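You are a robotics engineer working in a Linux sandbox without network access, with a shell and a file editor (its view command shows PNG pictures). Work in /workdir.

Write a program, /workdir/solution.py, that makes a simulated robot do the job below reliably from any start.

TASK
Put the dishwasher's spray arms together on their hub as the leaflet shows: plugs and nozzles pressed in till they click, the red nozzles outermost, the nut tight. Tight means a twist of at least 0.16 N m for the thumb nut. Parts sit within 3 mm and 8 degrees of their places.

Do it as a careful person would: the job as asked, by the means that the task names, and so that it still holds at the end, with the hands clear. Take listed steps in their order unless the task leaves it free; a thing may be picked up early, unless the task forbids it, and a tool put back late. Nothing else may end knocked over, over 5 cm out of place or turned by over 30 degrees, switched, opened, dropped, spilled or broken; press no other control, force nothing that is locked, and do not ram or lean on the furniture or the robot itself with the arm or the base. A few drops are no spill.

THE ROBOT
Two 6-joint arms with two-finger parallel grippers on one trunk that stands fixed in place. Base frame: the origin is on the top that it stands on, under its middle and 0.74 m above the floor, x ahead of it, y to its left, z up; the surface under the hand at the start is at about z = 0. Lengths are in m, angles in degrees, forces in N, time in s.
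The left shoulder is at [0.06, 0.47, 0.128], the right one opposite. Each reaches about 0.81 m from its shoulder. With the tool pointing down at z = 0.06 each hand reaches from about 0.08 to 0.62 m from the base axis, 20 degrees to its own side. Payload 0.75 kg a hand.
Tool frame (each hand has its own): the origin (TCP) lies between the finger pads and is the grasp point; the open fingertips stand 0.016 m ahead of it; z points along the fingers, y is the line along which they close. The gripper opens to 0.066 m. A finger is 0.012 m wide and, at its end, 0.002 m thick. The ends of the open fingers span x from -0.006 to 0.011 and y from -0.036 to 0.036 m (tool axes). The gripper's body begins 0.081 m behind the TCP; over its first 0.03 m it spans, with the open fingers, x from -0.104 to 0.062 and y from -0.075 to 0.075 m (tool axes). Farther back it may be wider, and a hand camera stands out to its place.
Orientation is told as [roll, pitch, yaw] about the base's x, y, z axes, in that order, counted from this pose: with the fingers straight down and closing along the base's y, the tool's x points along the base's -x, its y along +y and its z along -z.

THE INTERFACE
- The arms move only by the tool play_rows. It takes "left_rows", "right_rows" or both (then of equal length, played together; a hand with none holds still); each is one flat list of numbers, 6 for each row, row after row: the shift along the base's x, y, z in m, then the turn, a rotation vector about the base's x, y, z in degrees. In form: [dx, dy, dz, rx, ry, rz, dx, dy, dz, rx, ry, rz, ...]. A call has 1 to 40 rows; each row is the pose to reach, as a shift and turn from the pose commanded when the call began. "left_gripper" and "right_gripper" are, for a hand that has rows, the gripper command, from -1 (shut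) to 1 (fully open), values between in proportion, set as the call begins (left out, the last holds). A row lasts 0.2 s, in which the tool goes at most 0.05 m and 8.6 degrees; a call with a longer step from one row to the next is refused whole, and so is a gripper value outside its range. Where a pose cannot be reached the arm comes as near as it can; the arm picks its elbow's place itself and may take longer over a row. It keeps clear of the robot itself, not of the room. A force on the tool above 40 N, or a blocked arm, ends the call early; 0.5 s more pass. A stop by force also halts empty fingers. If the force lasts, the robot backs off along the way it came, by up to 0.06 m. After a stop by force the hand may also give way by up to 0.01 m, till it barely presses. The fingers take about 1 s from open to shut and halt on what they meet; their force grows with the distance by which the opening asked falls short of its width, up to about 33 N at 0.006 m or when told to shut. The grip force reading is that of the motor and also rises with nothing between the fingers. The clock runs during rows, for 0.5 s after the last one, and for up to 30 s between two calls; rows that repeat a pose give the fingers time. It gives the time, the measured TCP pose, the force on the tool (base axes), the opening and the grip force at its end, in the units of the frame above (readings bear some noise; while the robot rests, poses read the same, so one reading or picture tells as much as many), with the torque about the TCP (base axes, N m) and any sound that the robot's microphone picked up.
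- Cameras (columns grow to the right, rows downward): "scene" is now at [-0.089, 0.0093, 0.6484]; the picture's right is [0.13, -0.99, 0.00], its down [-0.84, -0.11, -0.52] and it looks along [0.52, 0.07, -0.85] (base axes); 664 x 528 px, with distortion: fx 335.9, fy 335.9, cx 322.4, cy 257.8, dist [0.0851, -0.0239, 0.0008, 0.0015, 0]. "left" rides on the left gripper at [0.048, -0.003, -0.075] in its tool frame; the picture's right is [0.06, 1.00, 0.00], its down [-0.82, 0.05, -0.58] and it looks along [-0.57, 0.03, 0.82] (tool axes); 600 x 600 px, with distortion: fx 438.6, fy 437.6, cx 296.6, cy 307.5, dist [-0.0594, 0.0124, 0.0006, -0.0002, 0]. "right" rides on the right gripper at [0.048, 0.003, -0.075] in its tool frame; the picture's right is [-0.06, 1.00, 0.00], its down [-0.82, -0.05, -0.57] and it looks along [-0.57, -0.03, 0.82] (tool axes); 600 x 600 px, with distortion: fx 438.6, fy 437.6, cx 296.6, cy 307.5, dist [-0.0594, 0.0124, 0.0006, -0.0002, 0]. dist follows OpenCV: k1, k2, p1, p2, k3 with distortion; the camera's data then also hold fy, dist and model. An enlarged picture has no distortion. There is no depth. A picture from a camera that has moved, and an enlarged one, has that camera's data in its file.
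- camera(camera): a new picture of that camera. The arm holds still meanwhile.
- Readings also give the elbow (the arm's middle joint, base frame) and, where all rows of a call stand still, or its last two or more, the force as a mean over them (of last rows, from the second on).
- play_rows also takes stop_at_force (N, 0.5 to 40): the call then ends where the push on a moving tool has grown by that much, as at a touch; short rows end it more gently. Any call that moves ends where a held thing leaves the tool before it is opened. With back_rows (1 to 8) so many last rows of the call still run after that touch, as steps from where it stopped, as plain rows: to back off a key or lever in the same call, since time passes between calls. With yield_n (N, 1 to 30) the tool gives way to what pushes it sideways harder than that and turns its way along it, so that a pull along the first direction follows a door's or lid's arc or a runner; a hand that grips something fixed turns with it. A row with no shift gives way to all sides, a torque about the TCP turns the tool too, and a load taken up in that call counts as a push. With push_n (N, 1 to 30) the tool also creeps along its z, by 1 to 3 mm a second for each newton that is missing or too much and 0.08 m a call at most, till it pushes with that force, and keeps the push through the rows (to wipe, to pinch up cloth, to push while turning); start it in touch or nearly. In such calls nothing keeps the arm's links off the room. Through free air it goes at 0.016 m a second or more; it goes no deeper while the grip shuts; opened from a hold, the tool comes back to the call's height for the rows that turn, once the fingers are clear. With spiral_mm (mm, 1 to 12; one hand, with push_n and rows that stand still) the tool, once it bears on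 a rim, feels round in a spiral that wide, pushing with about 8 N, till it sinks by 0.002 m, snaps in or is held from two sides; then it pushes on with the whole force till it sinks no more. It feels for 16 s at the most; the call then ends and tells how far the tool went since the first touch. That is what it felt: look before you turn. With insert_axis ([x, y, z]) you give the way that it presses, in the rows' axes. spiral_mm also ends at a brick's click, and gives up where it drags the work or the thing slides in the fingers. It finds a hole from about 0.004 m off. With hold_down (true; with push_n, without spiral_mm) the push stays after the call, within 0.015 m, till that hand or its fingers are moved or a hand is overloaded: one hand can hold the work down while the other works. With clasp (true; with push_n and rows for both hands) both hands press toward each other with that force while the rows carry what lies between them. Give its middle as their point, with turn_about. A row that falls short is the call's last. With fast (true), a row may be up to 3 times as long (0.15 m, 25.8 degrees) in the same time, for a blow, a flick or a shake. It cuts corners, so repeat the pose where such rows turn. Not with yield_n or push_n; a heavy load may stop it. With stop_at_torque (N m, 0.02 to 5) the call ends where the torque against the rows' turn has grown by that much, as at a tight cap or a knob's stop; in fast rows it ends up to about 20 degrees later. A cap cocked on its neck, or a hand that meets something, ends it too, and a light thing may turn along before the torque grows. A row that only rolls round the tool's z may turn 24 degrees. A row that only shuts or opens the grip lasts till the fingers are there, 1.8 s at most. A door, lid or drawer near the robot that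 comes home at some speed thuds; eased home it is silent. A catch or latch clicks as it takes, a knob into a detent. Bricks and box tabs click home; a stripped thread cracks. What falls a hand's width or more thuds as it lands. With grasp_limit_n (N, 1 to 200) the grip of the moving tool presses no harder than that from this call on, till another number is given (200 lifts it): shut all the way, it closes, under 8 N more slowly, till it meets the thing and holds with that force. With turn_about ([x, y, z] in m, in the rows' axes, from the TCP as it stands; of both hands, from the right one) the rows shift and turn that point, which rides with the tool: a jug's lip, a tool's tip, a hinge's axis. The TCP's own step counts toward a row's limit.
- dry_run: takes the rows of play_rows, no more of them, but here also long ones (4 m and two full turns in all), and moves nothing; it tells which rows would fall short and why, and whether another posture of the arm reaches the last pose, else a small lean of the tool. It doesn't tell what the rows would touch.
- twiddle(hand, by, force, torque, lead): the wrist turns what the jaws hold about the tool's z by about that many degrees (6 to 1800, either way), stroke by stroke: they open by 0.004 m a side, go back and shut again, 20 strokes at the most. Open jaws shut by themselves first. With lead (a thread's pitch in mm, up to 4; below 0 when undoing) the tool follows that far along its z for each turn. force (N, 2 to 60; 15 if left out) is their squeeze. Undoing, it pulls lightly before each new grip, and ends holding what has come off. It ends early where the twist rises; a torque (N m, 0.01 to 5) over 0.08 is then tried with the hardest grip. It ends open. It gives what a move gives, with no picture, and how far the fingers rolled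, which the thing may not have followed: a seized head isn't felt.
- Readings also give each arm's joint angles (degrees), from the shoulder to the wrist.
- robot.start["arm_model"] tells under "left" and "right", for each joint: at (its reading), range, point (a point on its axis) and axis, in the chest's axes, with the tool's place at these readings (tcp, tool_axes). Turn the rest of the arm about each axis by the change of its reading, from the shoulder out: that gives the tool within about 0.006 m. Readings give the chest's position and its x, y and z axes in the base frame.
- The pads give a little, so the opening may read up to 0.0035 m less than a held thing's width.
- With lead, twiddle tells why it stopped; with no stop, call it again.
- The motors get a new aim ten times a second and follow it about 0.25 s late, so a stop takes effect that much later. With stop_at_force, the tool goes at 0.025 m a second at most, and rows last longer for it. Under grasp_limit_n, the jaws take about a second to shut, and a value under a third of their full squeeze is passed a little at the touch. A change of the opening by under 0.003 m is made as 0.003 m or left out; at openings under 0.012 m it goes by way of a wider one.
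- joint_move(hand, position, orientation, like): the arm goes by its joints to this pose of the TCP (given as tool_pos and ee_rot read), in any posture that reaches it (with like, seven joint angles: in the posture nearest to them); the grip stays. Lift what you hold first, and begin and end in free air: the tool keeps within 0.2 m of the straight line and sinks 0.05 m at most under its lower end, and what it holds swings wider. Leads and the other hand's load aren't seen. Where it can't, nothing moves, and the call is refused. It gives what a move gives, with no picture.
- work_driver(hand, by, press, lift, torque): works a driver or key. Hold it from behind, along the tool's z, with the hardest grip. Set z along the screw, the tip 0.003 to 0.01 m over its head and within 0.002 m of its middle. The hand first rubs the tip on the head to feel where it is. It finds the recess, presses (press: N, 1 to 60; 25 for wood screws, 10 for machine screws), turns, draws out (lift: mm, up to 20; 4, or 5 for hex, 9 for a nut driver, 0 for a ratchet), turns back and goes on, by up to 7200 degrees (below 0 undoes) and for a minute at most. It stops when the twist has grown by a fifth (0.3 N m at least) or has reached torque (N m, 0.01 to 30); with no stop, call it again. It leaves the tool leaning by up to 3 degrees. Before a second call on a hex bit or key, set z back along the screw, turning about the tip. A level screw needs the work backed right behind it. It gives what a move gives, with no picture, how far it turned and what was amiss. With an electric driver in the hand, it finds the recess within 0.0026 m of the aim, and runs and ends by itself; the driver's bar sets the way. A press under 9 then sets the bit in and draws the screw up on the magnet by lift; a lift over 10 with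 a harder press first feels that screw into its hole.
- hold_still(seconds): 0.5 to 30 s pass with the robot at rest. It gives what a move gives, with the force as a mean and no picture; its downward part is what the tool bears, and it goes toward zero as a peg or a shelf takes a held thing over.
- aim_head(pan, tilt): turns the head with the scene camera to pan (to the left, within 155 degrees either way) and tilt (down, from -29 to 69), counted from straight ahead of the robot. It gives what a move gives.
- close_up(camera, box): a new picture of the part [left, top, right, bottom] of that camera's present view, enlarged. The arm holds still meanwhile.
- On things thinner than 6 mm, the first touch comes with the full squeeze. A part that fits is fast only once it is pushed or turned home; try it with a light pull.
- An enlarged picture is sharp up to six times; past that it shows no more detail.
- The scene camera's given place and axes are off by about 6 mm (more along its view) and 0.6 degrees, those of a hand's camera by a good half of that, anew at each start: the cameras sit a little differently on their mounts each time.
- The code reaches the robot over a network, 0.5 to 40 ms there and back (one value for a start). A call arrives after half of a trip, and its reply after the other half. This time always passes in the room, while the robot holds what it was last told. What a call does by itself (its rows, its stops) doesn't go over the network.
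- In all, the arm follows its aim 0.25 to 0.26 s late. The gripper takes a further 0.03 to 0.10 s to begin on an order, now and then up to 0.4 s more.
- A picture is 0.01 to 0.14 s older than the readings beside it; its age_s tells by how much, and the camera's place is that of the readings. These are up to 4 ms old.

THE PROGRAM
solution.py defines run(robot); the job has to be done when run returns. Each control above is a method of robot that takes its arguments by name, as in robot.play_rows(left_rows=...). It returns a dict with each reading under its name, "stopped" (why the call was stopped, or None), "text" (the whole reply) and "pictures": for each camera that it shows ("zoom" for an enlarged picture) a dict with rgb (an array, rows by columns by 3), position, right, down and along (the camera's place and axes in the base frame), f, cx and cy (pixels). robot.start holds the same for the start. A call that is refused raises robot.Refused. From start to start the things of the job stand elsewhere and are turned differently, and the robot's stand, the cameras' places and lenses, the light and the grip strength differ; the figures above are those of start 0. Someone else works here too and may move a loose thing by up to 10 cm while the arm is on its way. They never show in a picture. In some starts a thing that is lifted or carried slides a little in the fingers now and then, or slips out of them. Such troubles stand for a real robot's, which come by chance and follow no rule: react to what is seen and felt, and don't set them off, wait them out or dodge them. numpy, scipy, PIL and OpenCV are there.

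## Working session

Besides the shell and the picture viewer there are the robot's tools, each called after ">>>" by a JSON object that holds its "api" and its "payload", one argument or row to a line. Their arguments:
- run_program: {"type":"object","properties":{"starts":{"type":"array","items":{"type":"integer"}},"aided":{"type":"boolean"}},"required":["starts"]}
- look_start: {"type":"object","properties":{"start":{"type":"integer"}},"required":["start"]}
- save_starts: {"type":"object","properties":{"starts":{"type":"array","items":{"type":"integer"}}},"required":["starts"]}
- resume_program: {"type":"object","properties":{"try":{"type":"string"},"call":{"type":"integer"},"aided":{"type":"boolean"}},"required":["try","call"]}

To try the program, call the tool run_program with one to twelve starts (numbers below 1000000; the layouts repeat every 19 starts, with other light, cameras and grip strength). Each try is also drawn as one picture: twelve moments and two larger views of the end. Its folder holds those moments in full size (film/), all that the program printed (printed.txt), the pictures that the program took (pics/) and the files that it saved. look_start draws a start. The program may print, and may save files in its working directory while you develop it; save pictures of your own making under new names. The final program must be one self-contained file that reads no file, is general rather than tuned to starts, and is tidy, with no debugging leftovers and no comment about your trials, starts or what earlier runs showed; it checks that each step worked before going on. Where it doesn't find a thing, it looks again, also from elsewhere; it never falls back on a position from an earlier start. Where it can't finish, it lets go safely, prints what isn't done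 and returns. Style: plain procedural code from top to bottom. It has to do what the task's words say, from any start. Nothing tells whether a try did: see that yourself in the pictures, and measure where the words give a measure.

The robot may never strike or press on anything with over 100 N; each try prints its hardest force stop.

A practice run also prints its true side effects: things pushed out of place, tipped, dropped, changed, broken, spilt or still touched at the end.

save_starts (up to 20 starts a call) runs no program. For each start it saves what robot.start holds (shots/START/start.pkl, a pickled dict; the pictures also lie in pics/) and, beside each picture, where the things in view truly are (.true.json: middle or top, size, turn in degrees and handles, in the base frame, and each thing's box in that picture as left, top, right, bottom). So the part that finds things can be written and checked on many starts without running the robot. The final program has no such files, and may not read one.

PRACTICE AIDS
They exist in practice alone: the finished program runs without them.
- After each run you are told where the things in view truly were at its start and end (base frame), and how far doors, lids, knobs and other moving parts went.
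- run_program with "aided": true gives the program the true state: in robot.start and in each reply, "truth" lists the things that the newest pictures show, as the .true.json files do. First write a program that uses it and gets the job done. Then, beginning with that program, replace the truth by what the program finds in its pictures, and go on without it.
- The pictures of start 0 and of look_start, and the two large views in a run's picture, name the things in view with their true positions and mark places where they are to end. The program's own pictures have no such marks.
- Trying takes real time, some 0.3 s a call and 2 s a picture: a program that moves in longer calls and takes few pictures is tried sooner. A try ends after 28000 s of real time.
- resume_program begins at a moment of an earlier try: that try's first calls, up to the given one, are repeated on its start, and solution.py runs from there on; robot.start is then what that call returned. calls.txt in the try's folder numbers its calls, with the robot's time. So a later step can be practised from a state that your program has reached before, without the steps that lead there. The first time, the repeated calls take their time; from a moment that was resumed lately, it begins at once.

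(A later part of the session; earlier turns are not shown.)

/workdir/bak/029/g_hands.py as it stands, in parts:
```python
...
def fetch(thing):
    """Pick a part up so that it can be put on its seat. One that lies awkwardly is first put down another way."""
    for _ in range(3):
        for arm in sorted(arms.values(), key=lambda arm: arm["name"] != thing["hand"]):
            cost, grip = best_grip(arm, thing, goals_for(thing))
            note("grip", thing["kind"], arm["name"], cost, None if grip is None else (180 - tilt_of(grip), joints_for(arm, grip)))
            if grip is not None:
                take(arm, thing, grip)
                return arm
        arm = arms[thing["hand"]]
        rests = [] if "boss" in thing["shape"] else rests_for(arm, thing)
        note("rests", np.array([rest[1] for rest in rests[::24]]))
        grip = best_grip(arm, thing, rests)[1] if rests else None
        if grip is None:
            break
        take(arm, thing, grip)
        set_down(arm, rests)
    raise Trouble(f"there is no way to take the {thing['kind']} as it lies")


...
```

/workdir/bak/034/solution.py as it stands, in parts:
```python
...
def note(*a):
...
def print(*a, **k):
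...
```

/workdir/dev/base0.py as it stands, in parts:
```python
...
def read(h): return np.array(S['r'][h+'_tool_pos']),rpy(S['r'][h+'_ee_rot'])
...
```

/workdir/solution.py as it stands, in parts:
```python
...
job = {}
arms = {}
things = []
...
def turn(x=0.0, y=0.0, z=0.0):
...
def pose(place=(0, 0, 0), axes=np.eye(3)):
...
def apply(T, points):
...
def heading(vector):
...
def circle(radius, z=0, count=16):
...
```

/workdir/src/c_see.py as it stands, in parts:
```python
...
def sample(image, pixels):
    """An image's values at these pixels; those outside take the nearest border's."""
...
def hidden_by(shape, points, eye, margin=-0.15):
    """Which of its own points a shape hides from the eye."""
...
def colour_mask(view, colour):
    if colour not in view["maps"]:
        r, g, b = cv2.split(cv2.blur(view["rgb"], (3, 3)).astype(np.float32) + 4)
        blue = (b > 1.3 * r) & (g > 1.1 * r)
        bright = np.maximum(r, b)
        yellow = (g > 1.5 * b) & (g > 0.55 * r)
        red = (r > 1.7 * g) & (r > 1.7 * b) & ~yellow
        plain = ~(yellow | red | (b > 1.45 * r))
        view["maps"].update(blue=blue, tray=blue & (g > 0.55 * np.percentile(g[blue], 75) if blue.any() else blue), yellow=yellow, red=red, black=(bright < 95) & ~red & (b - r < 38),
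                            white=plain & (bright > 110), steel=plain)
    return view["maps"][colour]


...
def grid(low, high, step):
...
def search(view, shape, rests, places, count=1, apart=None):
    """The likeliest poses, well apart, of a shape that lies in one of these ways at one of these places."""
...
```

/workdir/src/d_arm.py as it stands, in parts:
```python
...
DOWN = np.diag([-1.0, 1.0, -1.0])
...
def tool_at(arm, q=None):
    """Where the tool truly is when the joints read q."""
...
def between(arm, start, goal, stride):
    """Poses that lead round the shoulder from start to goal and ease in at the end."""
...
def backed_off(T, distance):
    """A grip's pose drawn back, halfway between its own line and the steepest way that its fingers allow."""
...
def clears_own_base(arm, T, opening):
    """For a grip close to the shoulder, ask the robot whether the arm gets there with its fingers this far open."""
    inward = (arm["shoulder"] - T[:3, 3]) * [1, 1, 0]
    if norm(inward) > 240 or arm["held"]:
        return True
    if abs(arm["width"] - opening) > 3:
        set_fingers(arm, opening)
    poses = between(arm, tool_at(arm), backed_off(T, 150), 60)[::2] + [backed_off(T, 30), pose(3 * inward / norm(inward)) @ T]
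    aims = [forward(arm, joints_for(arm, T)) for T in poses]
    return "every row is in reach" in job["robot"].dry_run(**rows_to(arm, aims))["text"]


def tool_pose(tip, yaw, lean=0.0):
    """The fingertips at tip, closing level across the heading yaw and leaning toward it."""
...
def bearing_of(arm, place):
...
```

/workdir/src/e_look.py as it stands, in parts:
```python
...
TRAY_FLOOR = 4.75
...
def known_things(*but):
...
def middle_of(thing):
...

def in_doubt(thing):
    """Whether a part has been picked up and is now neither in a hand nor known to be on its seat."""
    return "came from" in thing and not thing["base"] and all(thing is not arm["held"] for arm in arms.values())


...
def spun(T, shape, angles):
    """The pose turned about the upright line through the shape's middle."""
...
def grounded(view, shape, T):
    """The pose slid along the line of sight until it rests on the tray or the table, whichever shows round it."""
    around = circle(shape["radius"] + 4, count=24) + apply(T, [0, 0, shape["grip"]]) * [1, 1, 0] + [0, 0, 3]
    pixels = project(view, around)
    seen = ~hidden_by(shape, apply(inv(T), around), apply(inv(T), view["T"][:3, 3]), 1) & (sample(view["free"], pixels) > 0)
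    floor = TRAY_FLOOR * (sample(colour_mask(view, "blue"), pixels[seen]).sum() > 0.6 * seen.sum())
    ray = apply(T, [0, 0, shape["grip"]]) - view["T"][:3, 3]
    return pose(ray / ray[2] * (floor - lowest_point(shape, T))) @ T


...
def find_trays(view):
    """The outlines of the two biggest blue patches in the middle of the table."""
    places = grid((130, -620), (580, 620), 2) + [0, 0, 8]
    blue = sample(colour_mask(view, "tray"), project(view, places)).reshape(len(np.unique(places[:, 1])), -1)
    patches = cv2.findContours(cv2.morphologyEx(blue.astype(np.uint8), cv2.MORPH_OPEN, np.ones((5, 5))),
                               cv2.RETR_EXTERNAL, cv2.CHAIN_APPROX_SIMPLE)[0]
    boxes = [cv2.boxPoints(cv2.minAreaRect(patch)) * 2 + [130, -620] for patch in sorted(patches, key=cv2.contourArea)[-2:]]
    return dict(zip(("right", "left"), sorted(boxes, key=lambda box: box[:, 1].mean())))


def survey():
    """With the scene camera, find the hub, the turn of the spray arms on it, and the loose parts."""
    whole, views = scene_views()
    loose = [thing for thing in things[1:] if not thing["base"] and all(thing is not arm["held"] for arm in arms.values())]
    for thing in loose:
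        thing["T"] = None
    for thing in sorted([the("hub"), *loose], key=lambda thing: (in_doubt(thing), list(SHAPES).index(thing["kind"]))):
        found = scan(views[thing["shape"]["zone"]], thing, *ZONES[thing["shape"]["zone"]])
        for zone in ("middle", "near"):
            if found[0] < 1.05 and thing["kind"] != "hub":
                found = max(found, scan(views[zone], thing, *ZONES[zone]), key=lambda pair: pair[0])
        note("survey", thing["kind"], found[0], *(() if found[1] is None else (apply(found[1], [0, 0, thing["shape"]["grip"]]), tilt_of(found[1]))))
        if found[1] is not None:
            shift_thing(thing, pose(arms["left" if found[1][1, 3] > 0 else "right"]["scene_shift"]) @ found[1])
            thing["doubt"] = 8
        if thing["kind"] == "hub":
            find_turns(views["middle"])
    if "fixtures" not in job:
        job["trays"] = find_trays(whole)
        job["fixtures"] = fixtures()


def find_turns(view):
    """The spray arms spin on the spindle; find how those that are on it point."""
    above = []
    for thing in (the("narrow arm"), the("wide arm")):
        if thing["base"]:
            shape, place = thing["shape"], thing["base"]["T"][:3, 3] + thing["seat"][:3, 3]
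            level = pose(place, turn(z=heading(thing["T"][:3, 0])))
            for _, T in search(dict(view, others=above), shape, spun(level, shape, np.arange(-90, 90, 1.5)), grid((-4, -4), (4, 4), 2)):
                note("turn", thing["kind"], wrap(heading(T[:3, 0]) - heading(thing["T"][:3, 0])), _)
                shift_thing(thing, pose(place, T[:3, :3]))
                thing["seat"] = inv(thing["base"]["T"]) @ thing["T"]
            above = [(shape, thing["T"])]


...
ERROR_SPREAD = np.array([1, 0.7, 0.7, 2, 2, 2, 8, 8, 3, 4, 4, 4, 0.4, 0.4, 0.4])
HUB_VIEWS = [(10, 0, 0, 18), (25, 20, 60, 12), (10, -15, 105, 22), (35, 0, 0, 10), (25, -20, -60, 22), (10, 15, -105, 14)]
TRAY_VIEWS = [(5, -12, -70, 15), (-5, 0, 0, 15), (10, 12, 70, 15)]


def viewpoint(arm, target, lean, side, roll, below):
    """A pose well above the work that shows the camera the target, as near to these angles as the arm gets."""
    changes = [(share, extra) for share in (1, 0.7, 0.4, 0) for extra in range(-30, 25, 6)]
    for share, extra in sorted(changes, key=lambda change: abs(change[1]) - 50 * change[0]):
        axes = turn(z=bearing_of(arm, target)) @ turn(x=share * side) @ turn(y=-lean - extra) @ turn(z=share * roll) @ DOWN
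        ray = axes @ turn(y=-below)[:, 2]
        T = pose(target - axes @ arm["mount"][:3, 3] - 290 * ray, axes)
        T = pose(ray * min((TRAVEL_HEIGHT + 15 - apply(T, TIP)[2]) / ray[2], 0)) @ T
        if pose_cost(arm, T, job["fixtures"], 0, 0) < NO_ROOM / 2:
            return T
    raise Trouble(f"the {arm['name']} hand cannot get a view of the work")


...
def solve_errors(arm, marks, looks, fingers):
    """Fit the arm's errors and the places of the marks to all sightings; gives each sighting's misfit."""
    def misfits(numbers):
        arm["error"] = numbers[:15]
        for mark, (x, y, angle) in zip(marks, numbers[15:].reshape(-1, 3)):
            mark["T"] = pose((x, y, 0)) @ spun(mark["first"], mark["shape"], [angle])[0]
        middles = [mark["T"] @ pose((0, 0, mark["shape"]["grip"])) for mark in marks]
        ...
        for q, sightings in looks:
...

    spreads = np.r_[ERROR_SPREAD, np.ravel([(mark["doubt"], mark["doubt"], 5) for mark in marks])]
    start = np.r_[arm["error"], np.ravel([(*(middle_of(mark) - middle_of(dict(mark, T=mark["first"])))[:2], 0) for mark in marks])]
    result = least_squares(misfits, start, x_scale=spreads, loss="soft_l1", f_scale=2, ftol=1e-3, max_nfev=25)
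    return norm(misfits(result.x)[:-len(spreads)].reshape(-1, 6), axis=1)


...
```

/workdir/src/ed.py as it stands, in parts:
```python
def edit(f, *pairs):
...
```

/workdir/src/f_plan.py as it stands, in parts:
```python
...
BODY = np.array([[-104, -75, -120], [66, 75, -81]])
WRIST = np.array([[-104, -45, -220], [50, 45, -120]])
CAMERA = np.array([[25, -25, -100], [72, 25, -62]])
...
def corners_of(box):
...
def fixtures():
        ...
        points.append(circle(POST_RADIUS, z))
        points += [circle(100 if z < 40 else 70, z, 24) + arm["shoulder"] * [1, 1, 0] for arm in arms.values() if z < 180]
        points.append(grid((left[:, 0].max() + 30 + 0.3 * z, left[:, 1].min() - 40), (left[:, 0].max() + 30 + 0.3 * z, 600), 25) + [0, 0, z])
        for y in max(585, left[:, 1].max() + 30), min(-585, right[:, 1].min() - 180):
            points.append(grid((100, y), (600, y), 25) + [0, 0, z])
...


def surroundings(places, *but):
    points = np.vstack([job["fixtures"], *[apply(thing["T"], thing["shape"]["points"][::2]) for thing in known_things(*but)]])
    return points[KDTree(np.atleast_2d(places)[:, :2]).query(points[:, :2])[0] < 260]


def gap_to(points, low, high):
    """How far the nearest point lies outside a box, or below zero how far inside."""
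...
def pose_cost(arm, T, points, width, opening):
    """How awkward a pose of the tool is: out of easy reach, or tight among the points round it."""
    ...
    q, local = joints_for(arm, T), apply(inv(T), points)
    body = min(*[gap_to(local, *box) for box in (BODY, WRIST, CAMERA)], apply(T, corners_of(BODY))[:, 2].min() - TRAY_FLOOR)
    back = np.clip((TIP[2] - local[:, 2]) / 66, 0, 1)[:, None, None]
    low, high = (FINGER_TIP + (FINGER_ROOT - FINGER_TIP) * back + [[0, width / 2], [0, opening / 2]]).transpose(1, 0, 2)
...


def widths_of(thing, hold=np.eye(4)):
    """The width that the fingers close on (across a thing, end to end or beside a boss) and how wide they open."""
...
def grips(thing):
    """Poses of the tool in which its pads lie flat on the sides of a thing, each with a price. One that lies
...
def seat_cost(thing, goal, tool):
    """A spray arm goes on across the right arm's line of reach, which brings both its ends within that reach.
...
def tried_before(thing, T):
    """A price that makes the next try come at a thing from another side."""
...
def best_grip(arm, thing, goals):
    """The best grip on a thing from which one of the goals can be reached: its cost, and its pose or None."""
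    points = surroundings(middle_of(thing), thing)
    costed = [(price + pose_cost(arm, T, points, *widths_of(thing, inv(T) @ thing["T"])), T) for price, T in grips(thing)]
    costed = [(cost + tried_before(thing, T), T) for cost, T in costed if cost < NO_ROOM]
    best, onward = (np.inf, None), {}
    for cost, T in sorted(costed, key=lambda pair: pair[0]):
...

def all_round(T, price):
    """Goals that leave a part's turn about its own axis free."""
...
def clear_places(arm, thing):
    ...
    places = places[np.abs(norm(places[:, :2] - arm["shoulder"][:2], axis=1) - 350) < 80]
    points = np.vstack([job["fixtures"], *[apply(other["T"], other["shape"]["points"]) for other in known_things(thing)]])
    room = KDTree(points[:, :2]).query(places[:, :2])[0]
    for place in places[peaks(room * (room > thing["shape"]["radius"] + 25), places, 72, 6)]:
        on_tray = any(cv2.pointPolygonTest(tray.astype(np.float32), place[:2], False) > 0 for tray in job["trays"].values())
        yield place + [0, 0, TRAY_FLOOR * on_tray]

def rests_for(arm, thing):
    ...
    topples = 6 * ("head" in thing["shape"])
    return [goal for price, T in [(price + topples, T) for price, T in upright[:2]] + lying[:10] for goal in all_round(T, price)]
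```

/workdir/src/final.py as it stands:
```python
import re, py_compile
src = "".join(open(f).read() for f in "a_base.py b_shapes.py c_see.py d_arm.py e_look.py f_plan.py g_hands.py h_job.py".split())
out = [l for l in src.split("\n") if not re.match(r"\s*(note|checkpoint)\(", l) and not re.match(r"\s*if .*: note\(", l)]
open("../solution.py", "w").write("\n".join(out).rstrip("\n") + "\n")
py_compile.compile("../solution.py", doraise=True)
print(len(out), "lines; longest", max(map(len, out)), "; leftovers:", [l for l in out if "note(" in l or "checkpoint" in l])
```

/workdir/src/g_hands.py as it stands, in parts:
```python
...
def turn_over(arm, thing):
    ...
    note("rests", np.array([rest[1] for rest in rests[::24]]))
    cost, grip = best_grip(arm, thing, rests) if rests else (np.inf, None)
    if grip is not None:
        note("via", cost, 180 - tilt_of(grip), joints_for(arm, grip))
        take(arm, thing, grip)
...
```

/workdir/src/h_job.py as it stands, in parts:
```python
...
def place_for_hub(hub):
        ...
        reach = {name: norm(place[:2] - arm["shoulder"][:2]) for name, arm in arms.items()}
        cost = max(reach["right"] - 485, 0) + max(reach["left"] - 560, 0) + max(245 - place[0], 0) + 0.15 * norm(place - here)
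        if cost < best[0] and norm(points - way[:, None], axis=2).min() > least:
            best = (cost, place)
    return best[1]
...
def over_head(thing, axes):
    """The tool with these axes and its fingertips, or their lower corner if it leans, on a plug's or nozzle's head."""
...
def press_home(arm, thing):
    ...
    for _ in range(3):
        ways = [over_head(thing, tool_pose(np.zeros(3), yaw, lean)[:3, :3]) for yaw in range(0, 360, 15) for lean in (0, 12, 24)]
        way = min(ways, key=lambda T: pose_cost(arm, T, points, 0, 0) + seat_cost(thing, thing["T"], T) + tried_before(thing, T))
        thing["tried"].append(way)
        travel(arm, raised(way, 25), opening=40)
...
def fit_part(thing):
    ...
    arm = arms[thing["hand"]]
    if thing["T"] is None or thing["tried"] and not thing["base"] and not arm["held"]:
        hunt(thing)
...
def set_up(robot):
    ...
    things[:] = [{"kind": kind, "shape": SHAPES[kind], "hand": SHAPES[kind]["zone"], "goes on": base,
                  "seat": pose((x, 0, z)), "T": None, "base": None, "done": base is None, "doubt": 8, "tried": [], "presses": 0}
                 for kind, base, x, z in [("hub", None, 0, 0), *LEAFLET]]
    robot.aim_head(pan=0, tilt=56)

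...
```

```bash
cd /workdir/src; grep -h twist ../runs/039_start104/notes.txt | tail -12; python3 - <<'EOF'
from ed import *
edit('c_see.py',('''        view["maps"].update(blue=blue, tray=blue & (g > 0.55 * np.percentile(g[blue], 75) if blue.any() else blue), yellow=yellow, red=red, black=(bright < 95) & ~red & (b - r < 38),
                            white=plain & (bright > 110), steel=plain)
''','''        tray = blue & (g > 0.55 * np.percentile(g[blue], 75)) if blue.any() else blue
        view["maps"].update(blue=blue, tray=tray, yellow=yellow, red=red, steel=plain,
                            white=plain & (bright > 110), black=(bright < 95) & ~red & (b - r < 38))
'''))
edit('d_arm.py',('''    poses = between(arm, tool_at(arm), backed_off(T, 150), 60)[::2] + [backed_off(T, 30), pose(3 * inward / norm(inward)) @ T]
''','''    poses = between(arm, tool_at(arm), backed_off(T, 150), 60)[::2]
    poses += [backed_off(T, 30), pose(3 * inward / norm(inward)) @ T]
'''))
edit('e_look.py',('''    seen = ~hidden_by(shape, apply(inv(T), around), apply(inv(T), view["T"][:3, 3]), 1) & (sample(view["free"], pixels) > 0)
''','''    seen = ~hidden_by(shape, apply(inv(T), around), apply(inv(T), view["T"][:3, 3]), 1)
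    seen &= sample(view["free"], pixels) > 0
'''),('''    boxes = [cv2.boxPoints(cv2.minAreaRect(patch)) * 2 + [130, -620] for patch in sorted(patches, key=cv2.contourArea)[-2:]]
''','''    biggest = sorted(patches, key=cv2.contourArea)[-2:]
    boxes = [cv2.boxPoints(cv2.minAreaRect(patch)) * 2 + [130, -620] for patch in biggest]
'''),('''    loose = [thing for thing in things[1:] if not thing["base"] and all(thing is not arm["held"] for arm in arms.values())]
''','''    loose = [thing for thing in things[1:] if is_loose(thing)]
'''),('''def in_doubt(thing):
    """Whether a part has been picked up and is now neither in a hand nor known to be on its seat."""
    return "came from" in thing and not thing["base"] and all(thing is not arm["held"] for arm in arms.values())
''','''def is_loose(thing):
    return not thing["base"] and all(thing is not arm["held"] for arm in arms.values())


def in_doubt(thing):
    """Whether a part has been picked up and is now neither in a hand nor known to be on its seat."""
    return "came from" in thing and is_loose(thing)
'''),('''            level = pose(place, turn(z=heading(thing["T"][:3, 0])))
            for _, T in search(dict(view, others=above), shape, spun(level, shape, np.arange(-90, 90, 1.5)), grid((-4, -4), (4, 4), 2)):
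''','''            turns = spun(pose(place, turn(z=heading(thing["T"][:3, 0]))), shape, np.arange(-90, 90, 1.5))
            for _, T in search(dict(view, others=above), shape, turns, grid((-4, -4), (4, 4), 2)):
'''),('''HUB_VIEWS = [(10, 0, 0, 18), (25, 20, 60, 12), (10, -15, 105, 22), (35, 0, 0, 10), (25, -20, -60, 22), (10, 15, -105, 14)]
''','''HUB_VIEWS = [(10, 0, 0, 18), (25, 20, 60, 12), (10, -15, 105, 22),
             (35, 0, 0, 10), (25, -20, -60, 22), (10, 15, -105, 14)]
'''),('''        axes = turn(z=bearing_of(arm, target)) @ turn(x=share * side) @ turn(y=-lean - extra) @ turn(z=share * roll) @ DOWN
''','''        slant = turn(x=share * side) @ turn(y=-lean - extra) @ turn(z=share * roll)
        axes = turn(z=bearing_of(arm, target)) @ slant @ DOWN
'''),('''    start = np.r_[arm["error"], np.ravel([(*(middle_of(mark) - middle_of(dict(mark, T=mark["first"])))[:2], 0) for mark in marks])]
''','''    shifts = [middle_of(mark) - middle_of(dict(mark, T=mark["first"])) for mark in marks]
    start = np.r_[arm["error"], np.ravel([(x, y, 0) for x, y, _ in shifts])]
'''))
edit('f_plan.py',('''        points += [circle(100 if z < 40 else 70, z, 24) + arm["shoulder"] * [1, 1, 0] for arm in arms.values() if z < 180]
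        points.append(grid((left[:, 0].max() + 30 + 0.3 * z, left[:, 1].min() - 40), (left[:, 0].max() + 30 + 0.3 * z, 600), 25) + [0, 0, z])
''','''        for arm in arms.values() if z < 180 else ():
            points.append(circle(100 if z < 40 else 70, z, 24) + arm["shoulder"] * [1, 1, 0])
        x = left[:, 0].max() + 30 + 0.3 * z
        points.append(grid((x, left[:, 1].min() - 40), (x, 600), 25) + [0, 0, z])
'''),('''    points = np.vstack([job["fixtures"], *[apply(thing["T"], thing["shape"]["points"][::2]) for thing in known_things(*but)]])
''','''    parts = [apply(thing["T"], thing["shape"]["points"][::2]) for thing in known_things(*but)]
    points = np.vstack([job["fixtures"], *parts])
'''),('''    body = min(*[gap_to(local, *box) for box in (BODY, WRIST, CAMERA)], apply(T, corners_of(BODY))[:, 2].min() - TRAY_FLOOR)
''','''    body = min(gap_to(local, *box) for box in (BODY, WRIST, CAMERA))
    body = min(body, apply(T, corners_of(BODY))[:, 2].min() - TRAY_FLOOR)
'''),('''    costed = [(price + pose_cost(arm, T, points, *widths_of(thing, inv(T) @ thing["T"])), T) for price, T in grips(thing)]
''','''    costed = [(price + pose_cost(arm, T, points, *widths_of(thing, inv(T) @ thing["T"])), T)
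              for price, T in grips(thing)]
'''),('''    points = np.vstack([job["fixtures"], *[apply(other["T"], other["shape"]["points"]) for other in known_things(thing)]])
    room = KDTree(points[:, :2]).query(places[:, :2])[0]
''','''    parts = [apply(other["T"], other["shape"]["points"]) for other in known_things(thing)]
    room = KDTree(np.vstack([job["fixtures"], *parts])[:, :2]).query(places[:, :2])[0]
    trays = [tray.astype(np.float32) for tray in job["trays"].values()]
'''),('''        on_tray = any(cv2.pointPolygonTest(tray.astype(np.float32), place[:2], False) > 0 for tray in job["trays"].values())
''','''        on_tray = any(cv2.pointPolygonTest(tray, place[:2], False) > 0 for tray in trays)
'''),('''    return [goal for price, T in [(price + topples, T) for price, T in upright[:2]] + lying[:10] for goal in all_round(T, price)]
''','''    rests = [(price + topples, T) for price, T in upright[:2]] + lying[:10]
    return [goal for price, T in rests for goal in all_round(T, price)]
'''))
edit('g_hands.py',('''    cost, grip = best_grip(arm, thing, rests) if rests else (np.inf, None)
''','''    grip = best_grip(arm, thing, rests)[1] if rests else None
'''),('note("via", cost, ','note("via", '))
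edit('h_job.py',('''        cost = max(reach["right"] - 485, 0) + max(reach["left"] - 560, 0) + max(245 - place[0], 0) + 0.15 * norm(place - here)
''','''        cost = max(reach["right"] - 485, 0) + max(reach["left"] - 560, 0) + max(245 - place[0], 0)
        cost += 0.15 * norm(place - here)
'''),('''        ways = [over_head(thing, tool_pose(np.zeros(3), yaw, lean)[:3, :3]) for yaw in range(0, 360, 15) for lean in (0, 12, 24)]
        way = min(ways, key=lambda T: pose_cost(arm, T, points, 0, 0) + seat_cost(thing, thing["T"], T) + tried_before(thing, T))
''','''        ways = [over_head(thing, turn(z=yaw) @ turn(y=-lean) @ DOWN) for yaw in range(0, 360, 15) for lean in (0, 12, 24)]
        way = min(ways, key=cost_of)
'''),('''    points = surroundings(middle_of(thing), thing)
    for _ in range(3):
''','''    def cost_of(T):
        return pose_cost(arm, T, points, 0, 0) + seat_cost(thing, thing["T"], T) + tried_before(thing, T)

    points = surroundings(middle_of(thing), thing)
    for _ in range(3):
'''),('''        ways = [over_head(thing, turn(z=yaw) @ turn(y=-lean) @ DOWN) for yaw in range(0, 360, 15) for lean in (0, 12, 24)]
''','''        ways = [over_head(thing, turn(z=yaw) @ turn(y=-lean) @ DOWN)
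                for yaw in range(0, 360, 15) for lean in (0, 12, 24)]
'''),('''                  "seat": pose((x, 0, z)), "T": None, "base": None, "done": base is None, "doubt": 8, "tried": [], "presses": 0}
''','''                  "seat": pose((x, 0, z)), "T": None, "base": None, "done": base is None,
                  "doubt": 8, "tried": [], "presses": 0}
'''),('''thing["tried"] and not thing["base"] and not arm["held"]:''','''thing["tried"] and is_loose(thing):'''))
EOF
python3 final.py; cat > unused.py <<'EOF'
import ast,builtins
t=ast.parse(open('/workdir/solution.py').read())
top={n.name for n in t.body if isinstance(n,(ast.FunctionDef,ast.ClassDef))}|{x.id for n in t.body if isinstance(n,ast.Assign) for tg in n.targets for x in ast.walk(tg) if isinstance(x,ast.Name)}|{(a.asname or a.name) for n in t.body if isinstance(n,(ast.Import,ast.ImportFrom)) for a in n.names}
used={n.id for n in ast.walk(t) if isinstance(n,ast.Name) and isinstance(n.ctx,ast.Load)}
print('unused top',top-used)
for f in t.body:
    if isinstance(f,ast.FunctionDef):
        st={n.id for n in ast.walk(f) if isinstance(n,ast.Name) and isinstance(n.ctx,ast.Store)}|{a.arg for n in ast.walk(f) if isinstance(n,ast.arguments) for a in n.args+[x for x in (n.vararg,n.kwarg) if x]}|{n.name for n in ast.walk(f) if isinstance(n,(ast.FunctionDef,ast.ExceptHandler)) and n is not f and n.name}
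        ld={n.id for n in ast.walk(f) if isinstance(n,ast.Name) and isinstance(n.ctx,ast.Load)}
        if st-ld-{'_'}: print(f.name,'unused',st-ld-{'_'})
        if ld-st-top-set(dir(builtins)): print(f.name,'undefined',ld-st-top-set(dir(builtins)))
EOF
python3 unused.py
```

```text
    [190] twist 50.67 0.06 -0.02 32.6
    [191] twist -59.42 0.09 0.0 32.6
    [192] twist -160.27 0.04 -0.04 32.3
    [199] twist 50.51 0.08 -0.0 32.6
    [200] twist -59.69 0.06 -0.02 32.6
    [201] twist -159.51 0.11 0.03 32.6
    [209] twist 49.88 0.05 -0.03 31.7
    [210] twist -60.05 0.08 -0.0 31.7
    [211] twist -160.01 0.08 0.0 31.7
    [275] twist -79.25 0.16 0.07 32.6
    [276] twist -90.29 0.29 0.21 32.6
    [277] twist -93.01 0.37 0.29 32.6
1787 lines; longest 120 ; leftovers: []
unused top {'run'}
move undefined {'stride', 'point'}
```

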